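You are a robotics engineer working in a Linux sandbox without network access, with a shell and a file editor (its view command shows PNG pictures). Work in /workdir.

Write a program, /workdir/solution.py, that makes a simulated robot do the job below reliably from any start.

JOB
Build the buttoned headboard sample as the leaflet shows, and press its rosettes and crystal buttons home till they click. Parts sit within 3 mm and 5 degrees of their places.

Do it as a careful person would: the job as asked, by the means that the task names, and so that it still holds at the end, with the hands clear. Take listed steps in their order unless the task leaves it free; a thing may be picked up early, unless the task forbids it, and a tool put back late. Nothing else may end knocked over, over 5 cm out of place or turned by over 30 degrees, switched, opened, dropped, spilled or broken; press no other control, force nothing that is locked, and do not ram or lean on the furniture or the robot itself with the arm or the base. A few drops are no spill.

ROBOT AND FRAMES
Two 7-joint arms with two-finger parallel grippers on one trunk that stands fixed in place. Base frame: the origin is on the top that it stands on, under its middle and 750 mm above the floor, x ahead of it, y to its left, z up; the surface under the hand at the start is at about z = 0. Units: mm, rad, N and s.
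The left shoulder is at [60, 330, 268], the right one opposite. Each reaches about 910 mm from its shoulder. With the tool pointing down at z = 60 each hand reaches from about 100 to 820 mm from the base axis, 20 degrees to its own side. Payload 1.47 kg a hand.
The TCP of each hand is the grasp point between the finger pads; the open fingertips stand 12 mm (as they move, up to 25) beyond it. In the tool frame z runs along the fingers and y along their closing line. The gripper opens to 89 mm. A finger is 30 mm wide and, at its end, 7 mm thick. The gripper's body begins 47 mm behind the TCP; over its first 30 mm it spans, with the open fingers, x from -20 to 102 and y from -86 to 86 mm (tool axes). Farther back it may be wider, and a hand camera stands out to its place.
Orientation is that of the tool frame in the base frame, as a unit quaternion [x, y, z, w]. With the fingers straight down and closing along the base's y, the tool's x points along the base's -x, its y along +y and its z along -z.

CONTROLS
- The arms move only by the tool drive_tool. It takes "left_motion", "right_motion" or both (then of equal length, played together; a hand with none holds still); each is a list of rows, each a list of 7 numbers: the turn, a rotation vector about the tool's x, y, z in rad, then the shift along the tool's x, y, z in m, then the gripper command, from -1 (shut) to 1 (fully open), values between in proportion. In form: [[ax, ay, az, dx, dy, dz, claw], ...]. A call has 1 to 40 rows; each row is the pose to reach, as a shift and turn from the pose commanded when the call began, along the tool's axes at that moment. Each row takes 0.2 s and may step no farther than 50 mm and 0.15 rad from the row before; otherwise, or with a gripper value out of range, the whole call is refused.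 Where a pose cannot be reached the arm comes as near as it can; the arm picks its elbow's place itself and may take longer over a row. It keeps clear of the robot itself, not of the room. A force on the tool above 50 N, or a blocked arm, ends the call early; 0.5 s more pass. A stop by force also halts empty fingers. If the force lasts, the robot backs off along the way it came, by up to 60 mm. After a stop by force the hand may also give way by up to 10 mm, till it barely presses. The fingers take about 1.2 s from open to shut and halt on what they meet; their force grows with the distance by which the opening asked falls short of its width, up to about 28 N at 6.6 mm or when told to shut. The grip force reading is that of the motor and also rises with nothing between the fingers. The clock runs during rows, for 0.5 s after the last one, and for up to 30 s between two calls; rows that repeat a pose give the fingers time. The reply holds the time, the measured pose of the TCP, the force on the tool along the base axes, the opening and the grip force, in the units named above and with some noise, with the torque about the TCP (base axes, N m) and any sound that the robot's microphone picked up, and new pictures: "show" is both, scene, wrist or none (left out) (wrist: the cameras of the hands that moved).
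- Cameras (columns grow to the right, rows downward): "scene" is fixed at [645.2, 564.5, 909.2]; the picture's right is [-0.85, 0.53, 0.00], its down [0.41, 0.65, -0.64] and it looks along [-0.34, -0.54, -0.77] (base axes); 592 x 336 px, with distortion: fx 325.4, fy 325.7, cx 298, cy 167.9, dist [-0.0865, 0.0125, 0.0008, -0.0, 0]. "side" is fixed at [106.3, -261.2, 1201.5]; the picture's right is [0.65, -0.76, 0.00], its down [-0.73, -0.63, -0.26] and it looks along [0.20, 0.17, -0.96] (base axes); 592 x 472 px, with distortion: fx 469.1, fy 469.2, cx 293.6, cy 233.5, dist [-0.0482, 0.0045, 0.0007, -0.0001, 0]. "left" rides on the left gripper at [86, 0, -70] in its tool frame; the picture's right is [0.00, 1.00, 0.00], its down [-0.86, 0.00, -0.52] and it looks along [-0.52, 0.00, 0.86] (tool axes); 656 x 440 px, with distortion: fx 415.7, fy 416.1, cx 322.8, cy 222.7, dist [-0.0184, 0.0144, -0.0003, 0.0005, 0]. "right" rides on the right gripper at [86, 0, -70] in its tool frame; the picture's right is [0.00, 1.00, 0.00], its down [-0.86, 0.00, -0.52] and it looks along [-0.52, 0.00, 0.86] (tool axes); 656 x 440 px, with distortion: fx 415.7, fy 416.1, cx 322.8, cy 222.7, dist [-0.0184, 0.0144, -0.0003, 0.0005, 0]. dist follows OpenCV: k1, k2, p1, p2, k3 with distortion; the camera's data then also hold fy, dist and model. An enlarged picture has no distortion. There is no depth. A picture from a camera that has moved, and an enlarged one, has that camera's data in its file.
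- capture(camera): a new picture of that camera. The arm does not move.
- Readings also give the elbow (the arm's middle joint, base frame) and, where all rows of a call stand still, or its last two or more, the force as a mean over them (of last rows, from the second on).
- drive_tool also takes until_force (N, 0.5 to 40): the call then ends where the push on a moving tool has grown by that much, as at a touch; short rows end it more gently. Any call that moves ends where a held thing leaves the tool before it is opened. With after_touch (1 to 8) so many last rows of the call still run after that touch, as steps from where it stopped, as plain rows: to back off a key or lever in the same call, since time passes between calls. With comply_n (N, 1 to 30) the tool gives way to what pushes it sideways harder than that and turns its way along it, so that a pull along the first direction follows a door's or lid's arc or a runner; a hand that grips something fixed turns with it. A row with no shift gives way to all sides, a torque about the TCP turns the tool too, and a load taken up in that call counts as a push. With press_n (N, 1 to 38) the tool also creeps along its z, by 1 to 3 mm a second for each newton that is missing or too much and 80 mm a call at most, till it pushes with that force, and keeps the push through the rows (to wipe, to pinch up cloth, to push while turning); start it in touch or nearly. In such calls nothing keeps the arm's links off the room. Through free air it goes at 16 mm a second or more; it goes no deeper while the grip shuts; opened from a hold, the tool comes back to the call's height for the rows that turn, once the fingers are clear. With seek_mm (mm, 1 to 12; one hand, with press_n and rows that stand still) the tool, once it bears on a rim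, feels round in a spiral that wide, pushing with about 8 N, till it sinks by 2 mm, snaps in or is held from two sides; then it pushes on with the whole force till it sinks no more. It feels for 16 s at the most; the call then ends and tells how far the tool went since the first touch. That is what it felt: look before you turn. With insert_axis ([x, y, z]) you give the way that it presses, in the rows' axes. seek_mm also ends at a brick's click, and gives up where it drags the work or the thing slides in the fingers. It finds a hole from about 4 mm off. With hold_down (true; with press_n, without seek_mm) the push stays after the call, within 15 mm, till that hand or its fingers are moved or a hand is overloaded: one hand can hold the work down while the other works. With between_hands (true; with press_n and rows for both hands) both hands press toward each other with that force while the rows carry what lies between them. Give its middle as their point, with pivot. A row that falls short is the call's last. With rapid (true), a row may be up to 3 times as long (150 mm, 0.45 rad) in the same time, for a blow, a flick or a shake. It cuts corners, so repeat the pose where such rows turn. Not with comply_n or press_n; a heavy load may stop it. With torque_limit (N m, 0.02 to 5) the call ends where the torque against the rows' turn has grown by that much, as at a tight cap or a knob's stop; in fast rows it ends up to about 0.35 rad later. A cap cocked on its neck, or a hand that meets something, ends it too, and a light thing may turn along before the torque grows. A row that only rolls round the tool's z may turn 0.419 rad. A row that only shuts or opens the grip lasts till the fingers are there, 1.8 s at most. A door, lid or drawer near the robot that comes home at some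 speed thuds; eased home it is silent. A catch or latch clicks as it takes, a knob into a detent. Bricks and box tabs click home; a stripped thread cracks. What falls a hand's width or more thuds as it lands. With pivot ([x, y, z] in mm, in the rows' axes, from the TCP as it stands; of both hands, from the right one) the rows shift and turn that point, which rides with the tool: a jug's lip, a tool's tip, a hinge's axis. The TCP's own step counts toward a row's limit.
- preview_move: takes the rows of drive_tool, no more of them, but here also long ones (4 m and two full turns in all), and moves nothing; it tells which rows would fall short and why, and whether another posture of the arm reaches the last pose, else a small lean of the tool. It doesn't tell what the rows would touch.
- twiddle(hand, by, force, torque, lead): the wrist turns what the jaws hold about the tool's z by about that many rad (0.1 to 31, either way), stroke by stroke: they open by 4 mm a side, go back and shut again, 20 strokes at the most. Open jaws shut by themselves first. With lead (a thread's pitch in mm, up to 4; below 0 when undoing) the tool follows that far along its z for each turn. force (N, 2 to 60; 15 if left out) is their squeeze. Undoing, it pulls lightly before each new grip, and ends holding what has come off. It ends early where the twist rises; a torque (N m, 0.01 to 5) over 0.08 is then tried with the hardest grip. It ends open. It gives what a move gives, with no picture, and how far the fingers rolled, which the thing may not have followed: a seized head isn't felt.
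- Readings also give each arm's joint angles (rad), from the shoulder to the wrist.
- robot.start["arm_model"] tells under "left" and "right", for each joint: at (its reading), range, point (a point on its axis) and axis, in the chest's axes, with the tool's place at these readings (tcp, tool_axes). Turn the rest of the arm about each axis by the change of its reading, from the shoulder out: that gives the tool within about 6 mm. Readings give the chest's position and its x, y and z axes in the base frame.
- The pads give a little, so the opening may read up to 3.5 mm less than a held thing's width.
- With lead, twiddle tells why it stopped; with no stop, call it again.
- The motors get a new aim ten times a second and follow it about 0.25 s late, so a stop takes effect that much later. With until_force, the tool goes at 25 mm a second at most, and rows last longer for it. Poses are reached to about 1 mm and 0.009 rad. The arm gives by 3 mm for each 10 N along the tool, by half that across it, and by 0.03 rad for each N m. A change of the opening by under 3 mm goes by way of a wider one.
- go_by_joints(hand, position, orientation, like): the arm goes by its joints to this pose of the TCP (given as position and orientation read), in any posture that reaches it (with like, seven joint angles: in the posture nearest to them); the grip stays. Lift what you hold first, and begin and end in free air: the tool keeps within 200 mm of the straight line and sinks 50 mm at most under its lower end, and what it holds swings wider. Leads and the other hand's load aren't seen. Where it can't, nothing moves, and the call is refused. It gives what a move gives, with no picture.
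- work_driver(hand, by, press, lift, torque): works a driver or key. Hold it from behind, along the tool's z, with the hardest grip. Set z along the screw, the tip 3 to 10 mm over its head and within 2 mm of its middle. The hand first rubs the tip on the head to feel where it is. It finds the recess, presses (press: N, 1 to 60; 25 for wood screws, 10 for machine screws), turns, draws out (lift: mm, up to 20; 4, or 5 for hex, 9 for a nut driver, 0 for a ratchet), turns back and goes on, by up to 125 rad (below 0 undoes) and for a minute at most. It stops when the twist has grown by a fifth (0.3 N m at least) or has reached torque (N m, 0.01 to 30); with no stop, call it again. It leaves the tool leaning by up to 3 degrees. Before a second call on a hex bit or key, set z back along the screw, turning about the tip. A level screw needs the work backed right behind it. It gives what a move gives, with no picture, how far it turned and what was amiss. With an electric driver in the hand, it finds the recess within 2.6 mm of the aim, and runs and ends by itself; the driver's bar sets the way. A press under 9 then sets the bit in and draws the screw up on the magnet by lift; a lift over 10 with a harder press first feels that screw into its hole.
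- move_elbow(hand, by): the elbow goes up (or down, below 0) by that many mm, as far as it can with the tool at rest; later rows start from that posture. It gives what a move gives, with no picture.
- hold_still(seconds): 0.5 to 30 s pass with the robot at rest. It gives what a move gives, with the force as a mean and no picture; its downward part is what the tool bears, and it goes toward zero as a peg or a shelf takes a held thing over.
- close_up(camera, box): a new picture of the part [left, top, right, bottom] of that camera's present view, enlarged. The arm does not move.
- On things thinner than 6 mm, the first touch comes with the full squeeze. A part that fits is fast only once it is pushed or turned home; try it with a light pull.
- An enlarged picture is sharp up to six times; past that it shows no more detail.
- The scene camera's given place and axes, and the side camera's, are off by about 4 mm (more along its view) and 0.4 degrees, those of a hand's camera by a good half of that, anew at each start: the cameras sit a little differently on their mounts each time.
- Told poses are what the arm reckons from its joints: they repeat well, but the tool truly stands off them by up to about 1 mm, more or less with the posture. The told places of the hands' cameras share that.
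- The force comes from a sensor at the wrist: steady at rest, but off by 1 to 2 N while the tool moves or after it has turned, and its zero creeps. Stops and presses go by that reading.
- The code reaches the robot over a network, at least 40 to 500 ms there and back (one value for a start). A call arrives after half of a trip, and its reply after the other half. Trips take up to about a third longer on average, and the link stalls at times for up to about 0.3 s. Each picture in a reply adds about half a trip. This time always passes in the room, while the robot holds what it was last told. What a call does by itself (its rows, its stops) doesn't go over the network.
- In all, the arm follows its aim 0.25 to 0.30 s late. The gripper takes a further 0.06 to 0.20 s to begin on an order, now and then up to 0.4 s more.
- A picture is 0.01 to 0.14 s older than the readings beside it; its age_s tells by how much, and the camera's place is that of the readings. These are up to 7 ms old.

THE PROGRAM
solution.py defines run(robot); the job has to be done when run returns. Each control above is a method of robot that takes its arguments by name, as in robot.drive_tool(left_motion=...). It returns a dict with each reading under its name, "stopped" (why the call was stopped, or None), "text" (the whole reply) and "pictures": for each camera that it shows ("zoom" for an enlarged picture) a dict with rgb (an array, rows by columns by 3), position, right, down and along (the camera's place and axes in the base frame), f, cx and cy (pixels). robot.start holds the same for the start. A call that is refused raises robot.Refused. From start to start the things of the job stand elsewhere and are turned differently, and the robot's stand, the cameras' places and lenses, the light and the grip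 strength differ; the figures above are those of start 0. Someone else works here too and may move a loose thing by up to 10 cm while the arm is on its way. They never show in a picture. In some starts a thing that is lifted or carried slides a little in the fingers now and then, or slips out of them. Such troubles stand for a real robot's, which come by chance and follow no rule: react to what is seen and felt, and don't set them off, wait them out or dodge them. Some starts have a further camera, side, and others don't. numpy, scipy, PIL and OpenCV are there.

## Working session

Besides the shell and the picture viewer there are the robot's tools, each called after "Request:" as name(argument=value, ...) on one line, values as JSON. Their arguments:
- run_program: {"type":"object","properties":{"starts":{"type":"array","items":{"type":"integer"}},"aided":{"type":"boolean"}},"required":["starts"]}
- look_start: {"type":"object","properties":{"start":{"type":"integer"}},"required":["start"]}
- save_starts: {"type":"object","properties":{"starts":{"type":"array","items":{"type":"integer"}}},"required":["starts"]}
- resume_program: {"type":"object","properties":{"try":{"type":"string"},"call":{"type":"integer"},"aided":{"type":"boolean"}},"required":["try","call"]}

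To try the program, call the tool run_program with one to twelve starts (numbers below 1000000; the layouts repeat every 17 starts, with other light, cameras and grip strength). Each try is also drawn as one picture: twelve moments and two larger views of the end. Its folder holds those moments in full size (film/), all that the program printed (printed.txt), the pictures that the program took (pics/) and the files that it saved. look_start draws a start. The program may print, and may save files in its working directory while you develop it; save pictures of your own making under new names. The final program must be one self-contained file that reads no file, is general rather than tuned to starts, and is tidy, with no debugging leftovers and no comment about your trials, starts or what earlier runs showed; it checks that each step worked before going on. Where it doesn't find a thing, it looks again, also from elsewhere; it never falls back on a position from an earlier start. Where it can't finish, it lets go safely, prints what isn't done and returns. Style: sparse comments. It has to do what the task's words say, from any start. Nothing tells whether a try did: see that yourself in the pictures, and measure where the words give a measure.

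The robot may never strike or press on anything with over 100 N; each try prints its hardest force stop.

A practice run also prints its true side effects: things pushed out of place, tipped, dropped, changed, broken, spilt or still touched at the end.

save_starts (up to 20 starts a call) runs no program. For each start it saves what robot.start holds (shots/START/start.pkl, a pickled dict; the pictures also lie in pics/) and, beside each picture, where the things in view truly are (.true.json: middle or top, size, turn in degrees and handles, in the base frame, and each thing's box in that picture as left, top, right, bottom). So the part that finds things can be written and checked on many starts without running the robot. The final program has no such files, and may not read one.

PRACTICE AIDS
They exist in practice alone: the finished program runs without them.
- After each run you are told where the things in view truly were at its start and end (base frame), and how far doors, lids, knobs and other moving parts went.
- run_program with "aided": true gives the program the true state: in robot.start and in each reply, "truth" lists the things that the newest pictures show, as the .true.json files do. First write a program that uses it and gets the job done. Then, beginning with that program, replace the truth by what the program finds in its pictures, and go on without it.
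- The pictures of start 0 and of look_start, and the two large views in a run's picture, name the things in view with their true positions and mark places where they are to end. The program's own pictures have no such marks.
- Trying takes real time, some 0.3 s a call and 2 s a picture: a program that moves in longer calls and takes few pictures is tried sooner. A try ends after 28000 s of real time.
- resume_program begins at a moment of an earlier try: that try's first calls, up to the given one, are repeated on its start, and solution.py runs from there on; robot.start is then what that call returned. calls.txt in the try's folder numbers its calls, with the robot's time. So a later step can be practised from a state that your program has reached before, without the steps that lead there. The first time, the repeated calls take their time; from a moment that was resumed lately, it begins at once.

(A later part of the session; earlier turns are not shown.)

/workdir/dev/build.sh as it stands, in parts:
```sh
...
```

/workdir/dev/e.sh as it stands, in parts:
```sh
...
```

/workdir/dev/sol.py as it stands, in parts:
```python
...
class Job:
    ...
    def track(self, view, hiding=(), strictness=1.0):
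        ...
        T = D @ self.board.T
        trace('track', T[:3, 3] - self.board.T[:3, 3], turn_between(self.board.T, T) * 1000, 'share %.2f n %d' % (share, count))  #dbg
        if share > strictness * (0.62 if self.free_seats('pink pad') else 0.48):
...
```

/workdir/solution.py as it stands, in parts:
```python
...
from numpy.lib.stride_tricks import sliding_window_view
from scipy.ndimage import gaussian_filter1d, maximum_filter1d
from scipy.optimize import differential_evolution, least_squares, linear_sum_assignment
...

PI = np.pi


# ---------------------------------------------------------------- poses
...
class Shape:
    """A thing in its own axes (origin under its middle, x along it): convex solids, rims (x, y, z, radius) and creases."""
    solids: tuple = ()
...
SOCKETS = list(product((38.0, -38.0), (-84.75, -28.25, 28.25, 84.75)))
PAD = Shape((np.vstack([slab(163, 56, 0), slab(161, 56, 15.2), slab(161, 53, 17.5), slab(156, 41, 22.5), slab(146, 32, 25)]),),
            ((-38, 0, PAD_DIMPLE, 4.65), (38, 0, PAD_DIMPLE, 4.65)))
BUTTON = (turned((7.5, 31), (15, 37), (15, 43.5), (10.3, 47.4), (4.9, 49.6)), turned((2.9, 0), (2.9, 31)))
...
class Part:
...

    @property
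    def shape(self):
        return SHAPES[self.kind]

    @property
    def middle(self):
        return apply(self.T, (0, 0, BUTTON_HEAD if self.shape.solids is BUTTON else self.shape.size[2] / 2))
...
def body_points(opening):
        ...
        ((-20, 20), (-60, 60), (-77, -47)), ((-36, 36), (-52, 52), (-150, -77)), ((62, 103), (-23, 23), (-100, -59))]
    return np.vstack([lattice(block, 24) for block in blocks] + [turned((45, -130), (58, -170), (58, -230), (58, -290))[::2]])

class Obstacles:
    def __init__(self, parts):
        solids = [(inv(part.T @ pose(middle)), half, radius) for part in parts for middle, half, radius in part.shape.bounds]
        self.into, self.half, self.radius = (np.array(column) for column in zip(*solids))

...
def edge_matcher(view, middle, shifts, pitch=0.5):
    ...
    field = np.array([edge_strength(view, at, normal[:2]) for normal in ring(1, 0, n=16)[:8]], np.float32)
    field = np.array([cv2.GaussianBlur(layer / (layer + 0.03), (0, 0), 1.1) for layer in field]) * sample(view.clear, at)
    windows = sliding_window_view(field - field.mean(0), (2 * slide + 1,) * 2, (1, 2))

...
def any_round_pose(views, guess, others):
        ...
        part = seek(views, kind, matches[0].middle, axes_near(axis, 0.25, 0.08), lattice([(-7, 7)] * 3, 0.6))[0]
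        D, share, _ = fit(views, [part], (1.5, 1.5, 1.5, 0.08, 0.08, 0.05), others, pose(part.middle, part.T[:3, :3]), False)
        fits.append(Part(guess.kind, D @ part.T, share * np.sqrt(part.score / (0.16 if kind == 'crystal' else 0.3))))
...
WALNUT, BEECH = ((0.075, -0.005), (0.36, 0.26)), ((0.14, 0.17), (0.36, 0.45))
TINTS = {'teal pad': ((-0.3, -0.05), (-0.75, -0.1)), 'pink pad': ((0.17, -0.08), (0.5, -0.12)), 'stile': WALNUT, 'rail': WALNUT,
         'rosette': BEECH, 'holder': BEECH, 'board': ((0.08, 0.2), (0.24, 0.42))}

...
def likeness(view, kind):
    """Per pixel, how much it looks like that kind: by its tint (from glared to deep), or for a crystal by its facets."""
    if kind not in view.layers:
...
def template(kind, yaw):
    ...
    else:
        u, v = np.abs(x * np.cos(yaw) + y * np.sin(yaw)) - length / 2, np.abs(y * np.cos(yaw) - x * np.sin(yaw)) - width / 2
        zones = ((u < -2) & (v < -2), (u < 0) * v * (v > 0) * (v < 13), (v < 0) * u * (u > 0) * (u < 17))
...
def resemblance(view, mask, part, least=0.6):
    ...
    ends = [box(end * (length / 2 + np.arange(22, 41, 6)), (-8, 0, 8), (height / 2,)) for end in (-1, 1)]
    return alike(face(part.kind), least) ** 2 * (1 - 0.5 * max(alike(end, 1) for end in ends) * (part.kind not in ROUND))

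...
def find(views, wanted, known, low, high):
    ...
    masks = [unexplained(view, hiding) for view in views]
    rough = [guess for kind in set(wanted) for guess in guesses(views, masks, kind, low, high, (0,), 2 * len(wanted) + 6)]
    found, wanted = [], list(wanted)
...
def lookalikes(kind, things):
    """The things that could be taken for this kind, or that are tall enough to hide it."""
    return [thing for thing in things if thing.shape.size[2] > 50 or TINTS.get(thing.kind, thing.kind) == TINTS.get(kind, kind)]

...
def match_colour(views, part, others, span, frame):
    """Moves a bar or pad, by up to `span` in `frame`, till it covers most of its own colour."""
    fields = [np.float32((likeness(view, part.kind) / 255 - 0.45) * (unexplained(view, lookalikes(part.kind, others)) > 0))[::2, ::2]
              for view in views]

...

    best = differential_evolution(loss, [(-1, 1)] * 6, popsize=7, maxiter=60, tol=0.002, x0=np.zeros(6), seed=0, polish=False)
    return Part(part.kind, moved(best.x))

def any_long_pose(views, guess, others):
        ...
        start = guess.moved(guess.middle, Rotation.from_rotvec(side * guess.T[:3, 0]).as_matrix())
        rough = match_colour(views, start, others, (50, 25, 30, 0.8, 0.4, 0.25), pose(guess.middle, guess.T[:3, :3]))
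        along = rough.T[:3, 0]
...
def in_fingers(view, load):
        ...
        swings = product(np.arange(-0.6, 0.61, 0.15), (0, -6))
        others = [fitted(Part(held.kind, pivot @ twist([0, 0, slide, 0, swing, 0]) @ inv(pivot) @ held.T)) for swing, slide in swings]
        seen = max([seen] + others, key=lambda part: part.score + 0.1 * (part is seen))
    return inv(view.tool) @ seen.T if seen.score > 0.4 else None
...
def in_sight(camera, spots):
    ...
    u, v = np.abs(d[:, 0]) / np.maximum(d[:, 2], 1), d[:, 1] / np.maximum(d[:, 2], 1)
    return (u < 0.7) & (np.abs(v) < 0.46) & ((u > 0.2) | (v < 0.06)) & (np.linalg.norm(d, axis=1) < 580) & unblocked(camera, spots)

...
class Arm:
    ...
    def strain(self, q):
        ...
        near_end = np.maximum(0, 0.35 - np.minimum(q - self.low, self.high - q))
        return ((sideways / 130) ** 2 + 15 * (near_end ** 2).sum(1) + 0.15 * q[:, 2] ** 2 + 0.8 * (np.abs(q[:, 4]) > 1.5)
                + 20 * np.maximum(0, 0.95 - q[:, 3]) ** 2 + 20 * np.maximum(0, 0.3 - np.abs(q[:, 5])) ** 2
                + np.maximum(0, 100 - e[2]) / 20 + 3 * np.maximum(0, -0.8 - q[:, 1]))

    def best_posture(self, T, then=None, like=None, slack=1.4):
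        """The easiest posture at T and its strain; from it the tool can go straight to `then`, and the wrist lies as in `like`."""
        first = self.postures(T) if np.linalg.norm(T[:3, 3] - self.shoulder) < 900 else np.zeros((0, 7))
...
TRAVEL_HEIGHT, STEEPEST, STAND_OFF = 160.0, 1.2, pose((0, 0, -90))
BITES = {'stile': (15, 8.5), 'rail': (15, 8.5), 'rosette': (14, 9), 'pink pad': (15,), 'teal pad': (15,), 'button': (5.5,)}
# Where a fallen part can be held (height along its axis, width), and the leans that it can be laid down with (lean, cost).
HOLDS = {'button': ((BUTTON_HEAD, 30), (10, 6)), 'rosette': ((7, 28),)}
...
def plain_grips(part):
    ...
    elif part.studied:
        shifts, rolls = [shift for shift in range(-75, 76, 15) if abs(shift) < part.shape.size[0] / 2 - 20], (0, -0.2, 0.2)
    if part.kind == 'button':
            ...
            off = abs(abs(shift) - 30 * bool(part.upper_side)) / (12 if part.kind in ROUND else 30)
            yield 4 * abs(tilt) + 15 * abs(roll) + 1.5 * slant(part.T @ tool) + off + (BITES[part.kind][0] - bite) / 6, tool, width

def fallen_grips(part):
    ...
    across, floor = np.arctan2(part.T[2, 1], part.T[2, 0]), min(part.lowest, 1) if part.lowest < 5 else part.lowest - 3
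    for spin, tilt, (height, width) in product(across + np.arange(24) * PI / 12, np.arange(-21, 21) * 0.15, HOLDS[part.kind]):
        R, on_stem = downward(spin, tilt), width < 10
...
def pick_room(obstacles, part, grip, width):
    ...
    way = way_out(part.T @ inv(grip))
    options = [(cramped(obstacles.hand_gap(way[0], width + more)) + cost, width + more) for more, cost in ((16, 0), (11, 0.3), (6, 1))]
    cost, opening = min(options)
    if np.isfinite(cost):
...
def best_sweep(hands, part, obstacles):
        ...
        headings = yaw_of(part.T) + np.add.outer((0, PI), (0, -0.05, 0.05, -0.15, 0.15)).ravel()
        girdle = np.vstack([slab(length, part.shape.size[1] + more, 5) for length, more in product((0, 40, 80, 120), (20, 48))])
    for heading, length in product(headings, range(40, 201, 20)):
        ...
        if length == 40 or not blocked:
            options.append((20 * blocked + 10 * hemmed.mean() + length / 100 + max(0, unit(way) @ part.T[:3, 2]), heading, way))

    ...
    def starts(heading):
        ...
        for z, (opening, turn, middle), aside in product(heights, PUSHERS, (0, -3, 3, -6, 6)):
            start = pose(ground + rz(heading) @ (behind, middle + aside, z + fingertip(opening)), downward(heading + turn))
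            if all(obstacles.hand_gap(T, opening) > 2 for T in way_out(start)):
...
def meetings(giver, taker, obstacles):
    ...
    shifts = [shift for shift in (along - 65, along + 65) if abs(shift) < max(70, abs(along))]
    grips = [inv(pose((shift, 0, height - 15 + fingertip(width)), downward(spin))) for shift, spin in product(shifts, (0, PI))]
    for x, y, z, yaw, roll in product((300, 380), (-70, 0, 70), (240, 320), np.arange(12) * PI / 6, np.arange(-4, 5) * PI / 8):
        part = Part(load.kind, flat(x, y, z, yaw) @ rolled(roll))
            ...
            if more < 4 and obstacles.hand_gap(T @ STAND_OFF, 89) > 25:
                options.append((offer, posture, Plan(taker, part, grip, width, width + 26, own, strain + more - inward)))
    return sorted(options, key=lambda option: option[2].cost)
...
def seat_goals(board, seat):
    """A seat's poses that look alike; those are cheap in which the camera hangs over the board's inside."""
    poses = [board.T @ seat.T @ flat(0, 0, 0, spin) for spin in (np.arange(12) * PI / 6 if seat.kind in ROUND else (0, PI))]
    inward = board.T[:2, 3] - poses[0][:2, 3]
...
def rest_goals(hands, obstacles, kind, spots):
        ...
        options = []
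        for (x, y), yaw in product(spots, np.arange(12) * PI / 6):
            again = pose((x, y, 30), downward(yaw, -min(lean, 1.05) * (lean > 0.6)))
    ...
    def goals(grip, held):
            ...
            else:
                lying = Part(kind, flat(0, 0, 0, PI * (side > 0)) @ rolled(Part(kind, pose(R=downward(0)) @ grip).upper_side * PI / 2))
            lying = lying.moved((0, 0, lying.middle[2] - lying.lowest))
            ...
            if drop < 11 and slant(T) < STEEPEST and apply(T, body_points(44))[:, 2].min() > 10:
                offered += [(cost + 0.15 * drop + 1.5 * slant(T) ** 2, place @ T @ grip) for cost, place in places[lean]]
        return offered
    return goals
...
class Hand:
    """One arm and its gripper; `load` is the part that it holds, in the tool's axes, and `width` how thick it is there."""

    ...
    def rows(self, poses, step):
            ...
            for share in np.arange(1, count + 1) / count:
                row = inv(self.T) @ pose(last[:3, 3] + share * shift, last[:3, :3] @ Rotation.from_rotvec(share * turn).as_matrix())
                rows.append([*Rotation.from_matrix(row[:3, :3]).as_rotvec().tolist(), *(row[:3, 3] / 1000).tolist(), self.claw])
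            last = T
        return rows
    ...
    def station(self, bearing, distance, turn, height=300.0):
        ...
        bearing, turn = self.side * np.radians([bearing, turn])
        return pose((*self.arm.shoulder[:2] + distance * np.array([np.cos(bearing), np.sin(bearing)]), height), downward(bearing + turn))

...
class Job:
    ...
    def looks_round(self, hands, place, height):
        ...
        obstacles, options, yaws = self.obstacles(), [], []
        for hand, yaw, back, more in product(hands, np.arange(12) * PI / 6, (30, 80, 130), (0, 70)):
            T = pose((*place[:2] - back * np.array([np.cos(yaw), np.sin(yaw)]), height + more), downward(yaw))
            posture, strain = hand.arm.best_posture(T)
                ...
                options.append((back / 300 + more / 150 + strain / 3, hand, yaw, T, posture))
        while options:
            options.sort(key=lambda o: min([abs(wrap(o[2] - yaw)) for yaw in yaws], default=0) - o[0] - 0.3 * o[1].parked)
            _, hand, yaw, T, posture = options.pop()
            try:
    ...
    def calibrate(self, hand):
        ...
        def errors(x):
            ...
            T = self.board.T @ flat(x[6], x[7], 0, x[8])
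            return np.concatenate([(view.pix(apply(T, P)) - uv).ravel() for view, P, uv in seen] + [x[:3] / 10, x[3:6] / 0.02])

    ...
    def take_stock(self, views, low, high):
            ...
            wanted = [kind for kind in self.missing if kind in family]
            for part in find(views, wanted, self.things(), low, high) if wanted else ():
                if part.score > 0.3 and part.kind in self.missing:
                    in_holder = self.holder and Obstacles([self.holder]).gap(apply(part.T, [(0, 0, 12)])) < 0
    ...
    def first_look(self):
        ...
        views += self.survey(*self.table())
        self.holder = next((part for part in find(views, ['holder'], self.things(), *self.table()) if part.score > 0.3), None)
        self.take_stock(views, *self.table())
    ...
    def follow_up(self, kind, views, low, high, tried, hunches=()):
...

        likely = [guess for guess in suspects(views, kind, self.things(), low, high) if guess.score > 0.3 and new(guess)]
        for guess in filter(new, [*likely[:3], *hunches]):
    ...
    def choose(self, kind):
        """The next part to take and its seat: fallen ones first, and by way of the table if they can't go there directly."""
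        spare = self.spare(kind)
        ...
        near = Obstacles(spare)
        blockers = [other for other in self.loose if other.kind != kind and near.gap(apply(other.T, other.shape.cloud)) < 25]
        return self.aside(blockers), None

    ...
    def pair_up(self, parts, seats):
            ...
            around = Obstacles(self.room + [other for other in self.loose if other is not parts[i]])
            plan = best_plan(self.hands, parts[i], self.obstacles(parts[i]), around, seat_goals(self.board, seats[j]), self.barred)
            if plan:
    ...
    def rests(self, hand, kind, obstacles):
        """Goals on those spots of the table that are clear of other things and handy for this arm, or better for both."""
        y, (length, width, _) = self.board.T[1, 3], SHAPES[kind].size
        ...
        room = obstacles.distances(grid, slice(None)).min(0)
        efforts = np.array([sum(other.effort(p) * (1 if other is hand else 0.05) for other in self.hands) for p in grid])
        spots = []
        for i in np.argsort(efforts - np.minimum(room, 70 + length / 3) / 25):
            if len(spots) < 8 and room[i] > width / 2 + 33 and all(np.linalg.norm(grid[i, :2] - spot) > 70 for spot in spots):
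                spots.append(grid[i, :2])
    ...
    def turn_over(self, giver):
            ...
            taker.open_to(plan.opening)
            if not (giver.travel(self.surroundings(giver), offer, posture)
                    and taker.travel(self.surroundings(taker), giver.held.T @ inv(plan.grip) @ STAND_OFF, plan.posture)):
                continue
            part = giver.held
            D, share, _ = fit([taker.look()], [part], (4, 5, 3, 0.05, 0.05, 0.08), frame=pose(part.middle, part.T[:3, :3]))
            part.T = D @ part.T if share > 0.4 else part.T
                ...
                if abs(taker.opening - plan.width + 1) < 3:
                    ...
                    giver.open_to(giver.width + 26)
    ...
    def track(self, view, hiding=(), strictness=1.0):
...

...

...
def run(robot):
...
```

```bash
cd /workdir/dev; cp -r src /tmp/src_before_tidy; cp ../solution.py /tmp/sol_before_tidy.py; cat > /tmp/e1.py <<'E'
from ed import *
sub('a_','from scipy.ndimage import gaussian_filter1d, maximum_filter1d','from scipy.ndimage import gaussian_filter1d')
sub('b_','"""A thing in its own axes (origin under its middle, x along it): convex solids, rims (x, y, z, radius) and creases."""',
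 '"""A thing in its own axes (origin under its middle): convex solids, rims (x, y, z, radius) and creases."""')
sub('b_','slab(161, 53, 17.5), slab(156, 41, 22.5), slab(146, 32, 25)]),),','slab(161, 53, 17.5), slab(156, 41, 22.5),\n                        slab(146, 32, 25)]),),')
sub('c_','    return np.vstack([lattice(block, 24) for block in blocks] + [turned((45, -130), (58, -170), (58, -230), (58, -290))[::2]])',
 '    wrist = turned((45, -130), (58, -170), (58, -230), (58, -290))[::2]\n    return np.vstack([lattice(block, 24) for block in blocks] + [wrist])')
sub('c_','half, radius) for part in parts for middle','half, radius)\n                  for part in parts for middle')
sub('e_','(0, 0), 1.1) for layer in field]) * sample(view.clear, at)','(0, 0), 1.1) for layer in field])\n    field = field * sample(view.clear, at)')
sub('e_','        D, share, _ = fit(views, [part], (1.5, 1.5, 1.5, 0.08, 0.08, 0.05), others, pose(part.middle, part.T[:3, :3]), False)',
 '        D, share, _ = fit(views, [part], (1.5, 1.5, 1.5, 0.08, 0.08, 0.05), others, part.frame, False)')
sub('b_','''    @property
    def lean(self):''','''    @property
    def frame(self):
        return pose(self.middle, self.T[:3, :3])

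    @property
    def lean(self):''')
sub('f_',"(0.5, -0.12)), 'stile': WALNUT, 'rail': WALNUT,\n         'rosette': BEECH,","(0.5, -0.12)),\n         'stile': WALNUT, 'rail': WALNUT, 'rosette': BEECH,")
sub('f_','"""Per pixel, how much it looks like that kind: by its tint (from glared to deep), or for a crystal by its facets."""','"""Per pixel, how much it looks like that kind: by its tint (from glared to deep), a crystal by its facets."""')
sub('f_','        u, v = np.abs(x * np.cos(yaw) + y * np.sin(yaw)) - length / 2, np.abs(y * np.cos(yaw) - x * np.sin(yaw)) - width / 2',
 '        u = np.abs(x * np.cos(yaw) + y * np.sin(yaw)) - length / 2\n        v = np.abs(y * np.cos(yaw) - x * np.sin(yaw)) - width / 2')
sub('f_','    return alike(face(part.kind), least) ** 2 * (1 - 0.5 * max(alike(end, 1) for end in ends) * (part.kind not in ROUND))',
 '    overrun = max(alike(end, 1) for end in ends) * (part.kind not in ROUND)\n    return alike(face(part.kind), least) ** 2 * (1 - 0.5 * overrun)')
sub('f_','    rough = [guess for kind in set(wanted) for guess in guesses(views, masks, kind, low, high, (0,), 2 * len(wanted) + 6)]',
 '    most = 2 * len(wanted) + 6\n    rough = [guess for kind in set(wanted) for guess in guesses(views, masks, kind, low, high, (0,), most)]')
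sub('f_','    return [thing for thing in things if thing.shape.size[2] > 50 or TINTS.get(thing.kind, thing.kind) == TINTS.get(kind, kind)]',
 '    tint = TINTS.get(kind, kind)\n    return [thing for thing in things if thing.shape.size[2] > 50 or TINTS.get(thing.kind, thing.kind) == tint]')
sub('f_','''    fields = [np.float32((likeness(view, part.kind) / 255 - 0.45) * (unexplained(view, lookalikes(part.kind, others)) > 0))[::2, ::2]
''','''    known = lookalikes(part.kind, others)
    fields = [np.float32((likeness(view, part.kind) / 255 - 0.45) * (unexplained(view, known) > 0))[::2, ::2]
''')
sub('f_','tol=0.002, x0=np.zeros(6), seed=0, polish=False)','tol=0.002, x0=np.zeros(6), seed=0,\n                                  polish=False)')
sub('f_','pose(guess.middle, guess.T[:3, :3]))','guess.frame)')
sub('f_','@ inv(pivot) @ held.T)) for swing, slide in swings]','@ inv(pivot) @ held.T))\n                  for swing, slide in swings]')
sub('f_','    return (u < 0.7) & (np.abs(v) < 0.46) & ((u > 0.2) | (v < 0.06)) & (np.linalg.norm(d, axis=1) < 580) & unblocked(camera, spots)',
 '    framed = (u < 0.7) & (np.abs(v) < 0.46) & ((u > 0.2) | (v < 0.06))\n    return framed & (np.linalg.norm(d, axis=1) < 580) & unblocked(camera, spots)')
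sub('g_','''        return ((sideways / 130) ** 2 + 15 * (near_end ** 2).sum(1) + 0.15 * q[:, 2] ** 2 + 0.8 * (np.abs(q[:, 4]) > 1.5)
                + 20 * np.maximum(0, 0.95 - q[:, 3]) ** 2 + 20 * np.maximum(0, 0.3 - np.abs(q[:, 5])) ** 2
                + np.maximum(0, 100 - e[2]) / 20 + 3 * np.maximum(0, -0.8 - q[:, 1]))''',
'''        return ((sideways / 130) ** 2 + 15 * (near_end ** 2).sum(1) + 0.15 * q[:, 2] ** 2
                + 0.8 * (np.abs(q[:, 4]) > 1.5) + 20 * np.maximum(0, 0.95 - q[:, 3]) ** 2
                + 20 * np.maximum(0, 0.3 - np.abs(q[:, 5])) ** 2
                + np.maximum(0, 100 - e[2]) / 20 + 3 * np.maximum(0, -0.8 - q[:, 1]))''')
sub('g_','"""The easiest posture at T and its strain; from it the tool can go straight to `then`, and the wrist lies as in `like`."""',
 '"""The easiest posture at T and its strain; it leads straight to `then`, and its wrist lies as in `like`."""')
sub('h_',"'pink pad': (15,), 'teal pad': (15,), 'button': (5.5,)}","'pink pad': (15,), 'teal pad': (15,),\n         'button': (5.5,)}")
sub('h_','# Where a fallen part can be held (height along its axis, width), and the leans that it can be laid down with (lean, cost).',
 '# Where a fallen part can be held (height along its axis, width), and how it can be laid down (lean, cost).')
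sub('h_','        shifts, rolls = [shift for shift in range(-75, 76, 15) if abs(shift) < part.shape.size[0] / 2 - 20], (0, -0.2, 0.2)',
 '        shifts = [shift for shift in range(-75, 76, 15) if abs(shift) < part.shape.size[0] / 2 - 20]\n        rolls = (0, -0.2, 0.2)')
sub('h_','            yield 4 * abs(tilt) + 15 * abs(roll) + 1.5 * slant(part.T @ tool) + off + (BITES[part.kind][0] - bite) / 6, tool, width',
 '            shallow = (BITES[part.kind][0] - bite) / 6\n            yield 4 * abs(tilt) + 15 * abs(roll) + 1.5 * slant(part.T @ tool) + off + shallow, tool, width')
sub('h_','    for spin, tilt, (height, width) in product(across + np.arange(24) * PI / 12, np.arange(-21, 21) * 0.15, HOLDS[part.kind]):',
 '    spins, tilts = across + np.arange(24) * PI / 12, np.arange(-21, 21) * 0.15\n    for spin, tilt, (height, width) in product(spins, tilts, HOLDS[part.kind]):')
sub('h_','''    options = [(cramped(obstacles.hand_gap(way[0], width + more)) + cost, width + more) for more, cost in ((16, 0), (11, 0.3), (6, 1))]
    cost, opening = min(options)''','''    cost, opening = min((cramped(obstacles.hand_gap(way[0], width + more)) + cost, width + more)
                        for more, cost in ((16, 0), (11, 0.3), (6, 1)))''')
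sub('h_','        girdle = np.vstack([slab(length, part.shape.size[1] + more, 5) for length, more in product((0, 40, 80, 120), (20, 48))])',
 '        girdle = np.vstack([slab(*size, 5) for size in product((0, 40, 80, 120), part.shape.size[1] + (20, 48))])')
sub('h_','            options.append((20 * blocked + 10 * hemmed.mean() + length / 100 + max(0, unit(way) @ part.T[:3, 2]), heading, way))',
 '            cost = 20 * blocked + 10 * hemmed.mean() + length / 100 + max(0, unit(way) @ part.T[:3, 2])\n            options.append((cost, heading, way))')
sub('h_','            start = pose(ground + rz(heading) @ (behind, middle + aside, z + fingertip(opening)), downward(heading + turn))',
 '            place = ground + rz(heading) @ (behind, middle + aside, z + fingertip(opening))\n            start = pose(place, downward(heading + turn))')
sub('h_','downward(spin))) for shift, spin in product(shifts, (0, PI))]','downward(spin)))\n             for shift, spin in product(shifts, (0, PI))]')
sub('h_','    for x, y, z, yaw, roll in product((300, 380), (-70, 0, 70), (240, 320), np.arange(12) * PI / 6, np.arange(-4, 5) * PI / 8):',
 '    for x, y, z, yaw, roll in product((300, 380), (-70, 0, 70), (240, 320), YAWS, np.arange(-4, 5) * PI / 8):')
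sub('a_','PI = np.pi\n','PI = np.pi\nYAWS = np.arange(12) * PI / 6\n')
sub('h_','                options.append((offer, posture, Plan(taker, part, grip, width, width + 26, own, strain + more - inward)))',
 '                plan = Plan(taker, part, grip, width, width + 26, own, strain + more - inward)\n                options.append((offer, posture, plan))')
sub('h_','(np.arange(12) * PI / 6 if seat.kind in ROUND else (0, PI))','(YAWS if seat.kind in ROUND else (0, PI))')
sub('h_','product(spots, np.arange(12) * PI / 6)','product(spots, YAWS)')
sub('h_','                lying = Part(kind, flat(0, 0, 0, PI * (side > 0)) @ rolled(Part(kind, pose(R=downward(0)) @ grip).upper_side * PI / 2))',
 '                upper_side = Part(kind, pose(R=downward(0)) @ grip).upper_side\n                lying = Part(kind, flat(0, 0, 0, PI * (side > 0)) @ rolled(upper_side * PI / 2))')
sub('h_','place @ T @ grip) for cost, place in places[lean]]','place @ T @ grip)\n                            for cost, place in places[lean]]')
sub('i_','"""One arm and its gripper; `load` is the part that it holds, in the tool\'s axes, and `width` how thick it is there."""',
 '"""One arm and its gripper; `load` is the part that it holds, in the tool\'s axes, and `width` its thickness."""')
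sub('i_','''                row = inv(self.T) @ pose(last[:3, 3] + share * shift, last[:3, :3] @ Rotation.from_rotvec(share * turn).as_matrix())
                rows.append([*Rotation.from_matrix(row[:3, :3]).as_rotvec().tolist(), *(row[:3, 3] / 1000).tolist(), self.claw])
''','''                row = pose(last[:3, 3] + share * shift, last[:3, :3] @ Rotation.from_rotvec(share * turn).as_matrix())
                rows.append(np.r_[turn_between(self.T, row), (inv(self.T) @ row)[:3, 3] / 1000, self.claw].tolist())
''')
sub('i_','        return pose((*self.arm.shoulder[:2] + distance * np.array([np.cos(bearing), np.sin(bearing)]), height), downward(bearing + turn))',
 '        return pose((*self.arm.shoulder[:2] + distance * rz(bearing)[:2, 0], height), downward(bearing + turn))')
sub('j_','product(hands, np.arange(12) * PI / 6, (30, 80, 130), (0, 70))','product(hands, YAWS, (30, 80, 130), (0, 70))')
sub('j_','back * np.array([np.cos(yaw), np.sin(yaw)]), height + more)','back * rz(yaw)[:2, 0], height + more)')
sub('j_','product(self.hands, np.arange(12) * PI / 6, (0, -0.2, 0.2))','product(self.hands, YAWS, (0, -0.2, 0.2))')
sub('j_','''        while options:
            options.sort(key=lambda o: min([abs(wrap(o[2] - yaw)) for yaw in yaws], default=0) - o[0] - 0.3 * o[1].parked)
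''','''
        def worth(cost, hand, yaw, *_):
            return min([abs(wrap(yaw - other)) for other in yaws], default=0) - cost - 0.3 * hand.parked

        while options:
            options.sort(key=lambda option: worth(*option))
''')
sub('j_','            return np.concatenate([(view.pix(apply(T, P)) - uv).ravel() for view, P, uv in seen] + [x[:3] / 10, x[3:6] / 0.02])',
 '            misses = [(view.pix(apply(T, P)) - uv).ravel() for view, P, uv in seen]\n            return np.concatenate(misses + [x[:3] / 10, x[3:6] / 0.02])')
sub('j_',"        self.holder = next((part for part in find(views, ['holder'], self.things(), *self.table()) if part.score > 0.3), None)",
 "        holders = find(views, ['holder'], self.things(), *self.table())\n        self.holder = next((part for part in holders if part.score > 0.3), None)")
sub('j_','self.things(), low, high) if guess.score > 0.3 and new(guess)]','self.things(), low, high)\n                  if guess.score > 0.3 and new(guess)]')
sub('j_','"""The next part to take and its seat: fallen ones first, and by way of the table if they can\'t go there directly."""',
 '"""The next part to take and its seat: fallen ones first, by way of the table if need be."""')
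sub('j_','        blockers = [other for other in self.loose if other.kind != kind and near.gap(apply(other.T, other.shape.cloud)) < 25]',
 '        blockers = [other for other in self.loose\n                    if other.kind != kind and near.gap(apply(other.T, other.shape.cloud)) < 25]')
sub('j_','            plan = best_plan(self.hands, parts[i], self.obstacles(parts[i]), around, seat_goals(self.board, seats[j]), self.barred)',
 '            goals = seat_goals(self.board, seats[j])\n            plan = best_plan(self.hands, parts[i], self.obstacles(parts[i]), around, goals, self.barred)')
sub('j_','"""Goals on those spots of the table that are clear of other things and handy for this arm, or better for both."""',
 '"""Goals on spots of the table that are clear of other things and handy for this arm, or better for both."""')
sub('j_','for other in self.hands) for p in grid])','for other in self.hands)\n                            for p in grid])')
sub('j_','            if len(spots) < 8 and room[i] > width / 2 + 33 and all(np.linalg.norm(grid[i, :2] - spot) > 70 for spot in spots):',
 '            new = all(np.linalg.norm(grid[i, :2] - spot) > 70 for spot in spots)\n            if len(spots) < 8 and room[i] > width / 2 + 33 and new:')
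sub('j_','''            if not (giver.travel(self.surroundings(giver), offer, posture)
                    and taker.travel(self.surroundings(taker), giver.held.T @ inv(plan.grip) @ STAND_OFF, plan.posture)):
                continue
            part = giver.held
''','''            if not giver.travel(self.surroundings(giver), offer, posture):
                continue
            part = giver.held
            if not taker.travel(self.surroundings(taker), part.T @ inv(plan.grip) @ STAND_OFF, plan.posture):
                continue
''')
sub('j_','frame=pose(part.middle, part.T[:3, :3]))','frame=part.frame)')
sub('j_','                    taker.load, taker.width, giver.load = Part(part.kind, centred(part.kind, inv(taker.T) @ part.T)), plan.width, None',
 '                    taker.load, taker.width = Part(part.kind, centred(part.kind, inv(taker.T) @ part.T)), plan.width\n                    giver.load = None')
sub('j_','        D, share, count = fit([view], work,','        D, share, _ = fit([view], work,')
sub('j_',"'share %.2f n %d' % (share, count))","'share %.2f n %d' % (share, _))")
between('j_','''        spots = apply(self.board.T, lattice(((-200, 200), (-230, 230), (20, 20)), 30))
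        views = sorted(''','''        trace('board again\'''','''        views = sorted((view for view in views if self.coverage(view.T) > 0.3), key=lambda view: -self.coverage(view.T))
        if not views:
            return False

        def fitted(T, rough=False):
            parts = [Part(part.kind, T @ inv(self.board.T) @ part.T) for part in self.work]
            if rough:
                parts = [part for part in parts if part.kind != 'dowel']
                D, share, _ = fit(views[:1], parts[:9], (24, 24, 0, 0, 0, 0.13), parts)
            else:
                D, share, _ = fit(views[:2], parts, (6, 6, 0, 0, 0, 0.03), parts)
            return Part('board', D @ T, share)

        best = fitted(self.board.T)
        if best.score < 0.5:
            starts = product(range(-90, 91, 45), range(-90, 91, 45), (0,), (-0.25, 0, 0.25))
            boards = sorted((fitted(self.board.T @ flat(*start), True) for start in starts), key=lambda b: -b.score)
            best = max((fitted(board.T) for board in boards[:4]), key=lambda board: board.score)
''')
sub('j_','''    def check_board(self, views):''','''    def coverage(self, camera):
        """How much of the board and the table round it a camera sees from this pose."""
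        return in_sight(camera, apply(self.board.T, lattice(((-200, 200), (-230, 230), (20, 20)), 30))).mean()

    def check_board(self, views):''')
sub('j_','''        spots = apply(self.board.T, lattice(((-200, 200), (-230, 230), (20, 20)), 30))
        for _, T, _ in sorted(stops, key=lambda stop: -in_sight(stop[1] @ MOUNT, spots).sum())[:30]:''',
'''        for _, T, _ in sorted(stops, key=lambda stop: -self.coverage(stop[1] @ MOUNT))[:30]:''')
sub('j_','''        if not views:
            return False

        def fitted''','''        if not views:
            return

        def fitted''')
sub('j_','''            self.board.T = best.T
        return best.score > 0.5
''','''            self.board.T = best.T
''')
sub('j_','"""Brings the load this high over the easiest of the goals, anew if it has swung; gives that goal and a picture."""',
 '"""Brings the load this high over the easiest goal, anew if it has swung; gives that goal and a picture."""')
sub('j_','                hand.travel(self.surroundings(hand), *min(over_table, key=lambda stop: np.abs(stop[1] - hand.joints).sum()))',
 '                nearest = min(over_table, key=lambda stop: np.abs(stop[1] - hand.joints).sum())\n                hand.travel(self.surroundings(hand), *nearest)')
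sub('j_','"""Brings the load over its seat; gives the board\'s pose as seen from there, and the goal in the board\'s axes."""',
 '"""Brings the load over its seat; gives the board\'s pose as seen from there, and the goal in its axes."""')
sub('j_','''        for strictness in (1.0, 0.85, 0.7):
            goal, view = self.carry(hand, seat_goals(self.board, seat), Obstacles(self.room + self.loose), ENTRY[seat.kind] + 40)''',
'''        around = Obstacles(self.room + self.loose)
        for strictness in (1.0, 0.85, 0.7):
            goal, view = self.carry(hand, seat_goals(self.board, seat), around, ENTRY[seat.kind] + 40)''')
sub('j_','        if share > 0.65 and apart(seen, part.T) < 2.8 and seen[2, 3] < part.T[2, 3] + 1.5 and np.linalg.norm(turn_between(part.T, seen)) < 0.03:',
 '        square = np.linalg.norm(turn_between(part.T, seen)) < 0.03\n        if share > 0.65 and square and apart(seen, part.T) < 2.8 and seen[2, 3] < part.T[2, 3] + 1.5:')
sub('j_','        around, options = Obstacles(self.room + [other for other in self.loose if apart(other.T, self.board.T @ part.T) > 5]), []',
 '        placed, options = Part(part.kind, self.board.T @ part.T), []\n        around = Obstacles(self.room + [other for other in self.loose if apart(other.T, placed.T) > 5])')
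sub('j_','''                cost = strain + 8 * abs(tilt) + hand.effort(way[0][:3, 3]) + cramped(min(around.hand_gap(T, 0) for T in way))
''','''                gap = min(around.hand_gap(T, 0) for T in way)
                cost = strain + 8 * abs(tilt) + hand.effort(way[0][:3, 3]) + cramped(gap)
''')
sub('j_','''                    self.track(hand.look(), [Part(part.kind, self.board.T @ part.T)])
                    return hand, yaw, tilt
        raise Setback(f'no hand gets at the {part.kind} to press it', Part(part.kind, self.board.T @ part.T))''',
'''                    self.track(hand.look(), [placed])
                    return hand, yaw, tilt
        raise Setback(f'no hand gets at the {part.kind} to press it', placed)''')
sub('j_','''        if not hand or Obstacles(self.room + self.loose).hand_gap(T, 0) < 5 or not hand.reaches(raised(T, 18), raised(T, -3)):''',
'''        roomy = hand and Obstacles(self.room + self.loose).hand_gap(T, 0) >= 5
        if not roomy or not hand.reaches(raised(T, 18), raised(T, -3)):''')
sub('j_','''            stubborn = [part for part in self.spare(kind) if not plan or sum(apart(T, part.T) < 30 for _, T in self.barred) > 3]''',
'''            stubborn = [part for part in self.spare(kind)
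                        if not plan or sum(apart(T, part.T) < 30 for _, T in self.barred) > 3]''')
sub('j_','''    print('Not seated: ' + ', '.join(f'{count} x {kind}' for kind, count in left.items()) if left else 'The headboard is built.')''',
'''    if left:
        print('Not seated: ' + ', '.join(f'{count} x {kind}' for kind, count in left.items()))
    else:
        print('The headboard is built.')''')
E
bash e.sh /tmp/e1.py; cd ..; bash dev/build.sh final; python3 /tmp/unused.py; awk 'length>120 {print NR": "$0}' solution.py; grep -n "check_board" solution.py; wc -l solution.py
```

```text
unused def run
1634:            self.check_board(views)
1847:    def check_board(self, views):
1879:        self.check_board(views)
2093 solution.py
```

```bash
cd /workdir; bash dev/build.sh dev/debug.py; python3 -c "import ast;ast.parse(open('solution.py').read())"
```

```text
(no output)
```

Request:
run_program(starts=[101,135,109,129,35,54], aided=true)

```text
start 101: the program ran to its end; ended at 1117 s after 536 calls; force stops 0; side effects: none; picture: runs/030_start101/film.png
truly, at the start (base frame, mm): plywood backboard middle [443.0, 87.0, 24.0], turned -87.0 degrees; short stile middle [445.0, -95.0, 9.0], turned 0.0 degrees; long rail middle [493.0, -221.0, 9.0], turned -5.0 degrees; short stile middle [467.0, -156.0, 9.0], turned -180.0 degrees; long rail middle [506.0, -378.0, 9.0], turned 29.0 degrees; pink velvet pad middle [355.0, 359.0, 13.0], turned 6.0 degrees; teal velvet pad middle [218.0, 392.0, 13.0], turned 29.0 degrees; teal velvet pad middle [437.0, 349.0, 13.0], turned 2.0 degrees; pink velvet pad middle [563.0, 336.0, 13.0], turned 4.0 degrees; corner rosette middle [416.0, 516.0, 9.0], turned 101.0 degrees; corner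 rosette middle [520.0, 480.0, 9.0], turned 19.0 degrees; corner rosette middle [282.0, 552.0, 9.0], turned -27.0 degrees; corner rosette middle [409.0, 610.0, 9.0], turned -175.0 degrees; crystal stud button middle [164.0, 8.0, 25.0], turned -90.0 degrees; crystal stud button middle [280.0, 190.0, 31.0], turned 90.0 degrees; crystal stud button middle [187.0, 150.0, 25.0], turned -117.0 degrees
truly, at the end (base frame, mm): plywood backboard middle [443.0, 87.0, 24.0], turned -87.0 degrees; short stile middle [436.0, 216.0, 27.0], turned 3.0 degrees; long rail middle [543.0, 91.0, 27.0], turned 93.0 degrees; short stile middle [449.0, -43.0, 27.0], turned -177.0 degrees; long rail middle [344.0, 82.0, 27.0], turned 93.0 degrees; pink velvet pad middle [355.0, 359.0, 13.0], turned 6.0 degrees; teal velvet pad middle [218.0, 392.0, 13.0], turned 29.0 degrees; teal velvet pad middle [437.0, 349.0, 13.0], turned 2.0 degrees; pink velvet pad middle [563.0, 336.0, 13.0], turned 4.0 degrees; corner rosette middle [416.0, 516.0, 9.0], turned 101.0 degrees; corner rosette middle [536.0, 220.0, 45.0], turned 52.0 degrees; corner rosette middle [338.0, 211.0, 45.0], turned -54.0 degrees; corner rosette middle [409.0, 610.0, 9.0], turned -175.0 degrees; crystal stud button middle [164.0, 8.0, 25.0], turned -90.0 degrees; crystal stud button middle [280.0, 190.0, 31.0], turned 90.0 degrees; crystal stud button middle [187.0, 150.0, 25.0], turned -117.0 degrees

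start 135: the program ran to its end; ended at 1581 s after 757 calls; force stops 0; side effects: none; picture: runs/030_start135/film.png
truly, at the start (base frame, mm): plywood backboard middle [443.0, 87.0, 24.0], turned -87.0 degrees; short stile middle [445.0, -95.0, 9.0], turned 0.0 degrees; long rail middle [494.0, -221.0, 9.0], turned -5.0 degrees; short stile middle [467.0, -156.0, 9.0], turned -180.0 degrees; long rail middle [506.0, -377.0, 9.0], turned 29.0 degrees; pink velvet pad middle [355.0, 359.0, 13.0], turned 6.0 degrees; teal velvet pad middle [218.0, 392.0, 13.0], turned 29.0 degrees; teal velvet pad middle [437.0, 349.0, 13.0], turned 2.0 degrees; pink velvet pad middle [562.0, 337.0, 13.0], turned 4.0 degrees; corner rosette middle [415.0, 516.0, 9.0], turned 101.0 degrees; corner rosette middle [519.0, 480.0, 9.0], turned 19.0 degrees; corner rosette middle [282.0, 552.0, 9.0], turned -27.0 degrees; corner rosette middle [409.0, 611.0, 9.0], turned -175.0 degrees; crystal stud button middle [164.0, 8.0, 25.0], turned -90.0 degrees; crystal stud button middle [280.0, 190.0, 31.0], turned 90.0 degrees; crystal stud button middle [187.0, 150.0, 25.0], turned -117.0 degrees
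truly, at the end (base frame, mm): plywood backboard middle [443.0, 87.0, 24.0], turned -87.0 degrees; short stile middle [437.0, 216.0, 27.0], turned 3.0 degrees; long rail middle [542.0, 92.0, 27.0], turned 93.0 degrees; short stile middle [449.0, -43.0, 27.0], turned -177.0 degrees; long rail middle [343.0, 82.0, 27.0], turned 93.0 degrees; pink velvet pad middle [440.0, 172.0, 31.0], turned 93.0 degrees; teal velvet pad middle [445.0, 59.0, 31.0], turned 93.0 degrees; teal velvet pad middle [441.0, 115.0, 31.0], turned 93.0 degrees; pink velvet pad middle [447.0, 2.0, 31.0], turned 93.0 degrees; corner rosette middle [548.0, -37.0, 45.0], turned -106.0 degrees; corner rosette middle [536.0, 220.0, 45.0], turned 52.0 degrees; corner rosette middle [338.0, 211.0, 45.0], turned -53.0 degrees; corner rosette middle [350.0, -47.0, 45.0], turned 42.0 degrees; crystal stud button middle [406.0, 57.0, 31.0], turned 2.0 degrees; crystal stud button middle [401.0, 170.0, 31.0], turned 62.0 degrees; crystal stud button middle [479.0, 117.0, 31.0], turned -170.0 degrees

start 109: the program ran to its end; ended at 1386 s after 674 calls; force stops 0; side effects: none; picture: runs/030_start109/film.png
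truly, at the start (base frame, mm): plywood backboard middle [450.0, 282.0, 24.0], turned -90.0 degrees; short stile middle [456.0, 81.0, 9.0], turned 9.0 degrees; long rail middle [408.0, -83.0, 9.0], turned -1.0 degrees; short stile middle [480.0, 5.0, 9.0], turned -1.0 degrees; long rail middle [420.0, -134.0, 9.0], turned 0.0 degrees; pink velvet pad middle [420.0, 548.0, 13.0], turned -8.0 degrees; teal velvet pad middle [283.0, 520.0, 13.0], turned 2.0 degrees; teal velvet pad middle [242.0, 722.0, 13.0], turned 102.0 degrees; pink velvet pad middle [646.0, 624.0, 13.0], turned -46.0 degrees; corner rosette middle [178.0, 411.0, 9.0], turned -39.0 degrees; corner rosette middle [479.0, 807.0, 9.0], turned 57.0 degrees; corner rosette middle [419.0, 679.0, 9.0], turned 134.0 degrees; corner rosette middle [504.0, 720.0, 9.0], turned 173.0 degrees; crystal stud button middle [254.0, 400.0, 25.0], turned -79.0 degrees; crystal stud button middle [164.0, 224.0, 25.0], turned 72.0 degrees; crystal stud button middle [189.0, 155.0, 25.0], turned 145.0 degrees
truly, at the end (base frame, mm): plywood backboard middle [450.0, 281.0, 24.0], turned -90.0 degrees; short stile middle [449.0, 152.0, 27.0], turned 0.0 degrees; long rail middle [350.0, 281.0, 27.0], turned 90.0 degrees; short stile middle [450.0, 411.0, 27.0], turned 180.0 degrees; long rail middle [549.0, 280.0, 27.0], turned 90.0 degrees; pink velvet pad middle [450.0, 366.0, 31.0], turned 90.0 degrees; teal velvet pad middle [449.0, 253.0, 31.0], turned -90.0 degrees; teal velvet pad middle [448.0, 309.0, 31.0], turned -90.0 degrees; pink velvet pad middle [449.0, 197.0, 31.0], turned -90.0 degrees; corner rosette middle [350.0, 153.0, 45.0], turned 21.0 degrees; corner rosette middle [548.0, 152.0, 45.0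], turned -152.0 degrees; corner rosette middle [351.0, 411.0, 45.0], turned 104.0 degrees; corner rosette middle [549.0, 410.0, 45.0], turned -159.0 degrees; crystal stud button middle [412.0, 366.0, 31.0], turned -20.0 degrees; crystal stud button middle [488.0, 309.0, 31.0], turned 158.0 degrees; crystal stud button middle [412.0, 253.0, 31.0], turned -97.0 degrees

start 129: the program ran to its end; ended at 1419 s after 700 calls; force stops 0; side effects: none; picture: runs/030_start129/film.png
truly, at the start (base frame, mm): plywood backboard middle [467.0, 9.0, 24.0], turned -85.0 degrees; short stile middle [452.0, -201.0, 9.0], turned -4.0 degrees; long rail middle [442.0, -317.0, 9.0], turned 3.0 degrees; short stile middle [445.0, -258.0, 9.0], turned 0.0 degrees; long rail middle [413.0, -444.0, 9.0], turned 171.0 degrees; pink velvet pad middle [156.0, 39.0, 13.0], turned 13.0 degrees; teal velvet pad middle [319.0, 297.0, 13.0], turned -132.0 degrees; teal velvet pad middle [456.0, 273.0, 13.0], turned 6.0 degrees; pink velvet pad middle [540.0, 283.0, 13.0], turned -2.0 degrees; corner rosette middle [339.0, 520.0, 9.0], turned 147.0 degrees; corner rosette middle [649.0, 294.0, 9.0], turned -114.0 degrees; corner rosette middle [389.0, 469.0, 9.0], turned -7.0 degrees; corner rosette middle [465.0, 511.0, 9.0], turned -25.0 degrees; crystal stud button middle [172.0, 254.0, 25.0], turned -56.0 degrees; crystal stud button middle [303.0, 118.0, 23.0], turned -173.0 degrees; crystal stud button middle [279.0, 55.0, 31.0], turned 90.0 degrees
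truly, at the end (base frame, mm): plywood backboard middle [467.0, 9.0, 24.0], turned -85.0 degrees; short stile middle [456.0, 138.0, 27.0], turned 5.0 degrees; long rail middle [566.0, 18.0, 27.0], turned 95.0 degrees; short stile middle [478.0, -120.0, 27.0], turned 5.0 degrees; long rail middle [368.0, 1.0, 27.0], turned -85.0 degrees; pink velvet pad middle [473.0, -75.0, 31.0], turned 95.0 degrees; teal velvet pad middle [469.0, -18.0, 31.0], turned -85.0 degrees; teal velvet pad middle [464.0, 38.0, 31.0], turned 95.0 degrees; pink velvet pad middle [460.0, 95.0, 31.0], turned -85.0 degrees; corner rosette middle [357.0, 129.0, 45.0], turned 123.0 degrees; corner rosette middle [577.0, -111.0, 45.0], turned 39.0 degrees; corner rosette middle [380.0, -128.0, 45.0], turned -153.0 degrees; corner rosette middle [554.0, 146.0, 45.0], turned 8.0 degrees; crystal stud button middle [497.0, 97.0, 31.0], turned 128.0 degrees; crystal stud button middle [422.0, 90.0, 31.0], turned -174.0 degrees; crystal stud button middle [427.0, 34.0, 31.0], turned 155.0 degrees

start 35: the program ran to its end; ended at 1427 s after 709 calls; force stops 0; side effects: none; picture: runs/030_start35/film.png
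truly, at the start (base frame, mm): plywood backboard middle [465.0, -7.0, 24.0], turned -84.0 degrees; short stile middle [445.0, -195.0, 9.0], turned 0.0 degrees; long rail middle [510.0, -337.0, 9.0], turned 9.0 degrees; short stile middle [393.0, -246.0, 9.0], turned -1.0 degrees; long rail middle [334.0, -417.0, 9.0], turned -1.0 degrees; pink velvet pad middle [350.0, 256.0, 13.0], turned -1.0 degrees; teal velvet pad middle [264.0, 335.0, 13.0], turned 4.0 degrees; teal velvet pad middle [291.0, 509.0, 13.0], turned 62.0 degrees; pink velvet pad middle [562.0, 298.0, 13.0], turned -172.0 degrees; corner rosette middle [420.0, 387.0, 9.0], turned -39.0 degrees; corner rosette middle [85.0, 229.0, 9.0], turned 130.0 degrees; corner rosette middle [473.0, 280.0, 9.0], turned -25.0 degrees; corner rosette middle [612.0, 467.0, 9.0], turned 131.0 degrees; crystal stud button middle [185.0, 133.0, 25.0], turned -115.0 degrees; crystal stud button middle [264.0, 81.0, 25.0], turned -49.0 degrees; crystal stud button middle [145.0, 194.0, 25.0], turned 70.0 degrees
truly, at the end (base frame, mm): plywood backboard middle [465.0, -7.0, 24.0], turned -84.0 degrees; short stile middle [477.0, -136.0, 27.0], turned 6.0 degrees; long rail middle [564.0, 2.0, 27.0], turned 96.0 degrees; short stile middle [453.0, 122.0, 27.0], turned 6.0 degrees; long rail middle [366.0, -17.0, 27.0], turned 96.0 degrees; pink velvet pad middle [457.0, 77.0, 31.0], turned 96.0 degrees; teal velvet pad middle [468.0, -35.0, 31.0], turned 96.0 degrees; teal velvet pad middle [463.0, 21.0, 31.0], turned 96.0 degrees; pink velvet pad middle [475.0, -92.0, 31.0], turned -84.0 degrees; corner rosette middle [354.0, 112.0, 45.0], turned -63.0 degrees; corner rosette middle [379.0, -145.0, 45.0],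 turned 46.0 degrees; corner rosette middle [576.0, -126.0, 45.0], turned 129.0 degrees; corner rosette middle [551.0, 131.0, 45.0], turned 165.0 degrees; crystal stud button middle [419.0, 73.0, 31.0], turned -140.0 degrees; crystal stud button middle [500.0, 24.0, 31.0], turned -104.0 degrees; crystal stud button middle [495.0, 81.0, 31.0], turned -81.0 degrees

start 54: the program ran to its end; ended at 2915 s after 784 calls; force stops 0; side effects: none; picture: runs/030_start54/film.png
truly, at the start (base frame, mm): plywood backboard middle [390.0, 145.0, 24.0], turned -88.0 degrees; short stile middle [399.0, -83.0, 9.0], turned 0.0 degrees; long rail middle [348.0, -336.0, 9.0], turned 13.0 degrees; short stile middle [404.0, -136.0, 9.0], turned 180.0 degrees; long rail middle [341.0, -215.0, 9.0], turned -176.0 degrees; pink velvet pad middle [320.0, 400.0, 13.0], turned 1.0 degrees; teal velvet pad middle [46.0, 472.0, 13.0], turned -177.0 degrees; teal velvet pad middle [403.0, 422.0, 13.0], turned 5.0 degrees; pink velvet pad middle [571.0, 518.0, 13.0], turned 170.0 degrees; corner rosette middle [223.0, 364.0, 9.0], turned 43.0 degrees; corner rosette middle [482.0, 511.0, 9.0], turned 37.0 degrees; corner rosette middle [483.0, 370.0, 9.0], turned 127.0 degrees; corner rosette middle [244.0, 511.0, 9.0], turned -2.0 degrees; crystal stud button middle [160.0, 393.0, 25.0], turned -52.0 degrees; crystal stud button middle [148.0, 176.0, 25.0], turned 40.0 degrees; crystal stud button middle [230.0, 196.0, 31.0], turned 90.0 degrees
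truly, at the end (base frame, mm): plywood backboard middle [390.0, 145.0, 24.0], turned -88.0 degrees; short stile middle [385.0, 274.0, 27.0], turned 2.0 degrees; long rail middle [290.0, 142.0, 27.0], turned 92.0 degrees; short stile middle [394.0, 15.0, 27.0], turned -178.0 degrees; long rail middle [489.0, 148.0, 27.0], turned -88.0 degrees; pink velvet pad middle [388.0, 229.0, 31.0], turned 92.0 degrees; teal velvet pad middle [390.0, 117.0, 31.0], turned 92.0 degrees; teal velvet pad middle [390.0, 173.0, 31.0], turned 92.0 degrees; pink velvet pad middle [394.0, 60.0, 31.0], turned 91.0 degrees; corner rosette middle [295.0, 13.0, 45.0], turned -135.0 degrees; corner rosette middle [484.0, 277.0, 45.0], turned 64.0 degrees; corner rosette middle [493.0, 19.0, 45.0], turned -84.0 degrees; corner rosette middle [286.0, 270.0, 45.0], turned -30.0 degrees; crystal stud button middle [425.0, 231.0, 31.0], turned -52.0 degrees; crystal stud button middle [351.0, 172.0, 31.0], turned 101.0 degrees; crystal stud button middle [427.0, 174.0, 31.0], turned 32.0 degrees
```

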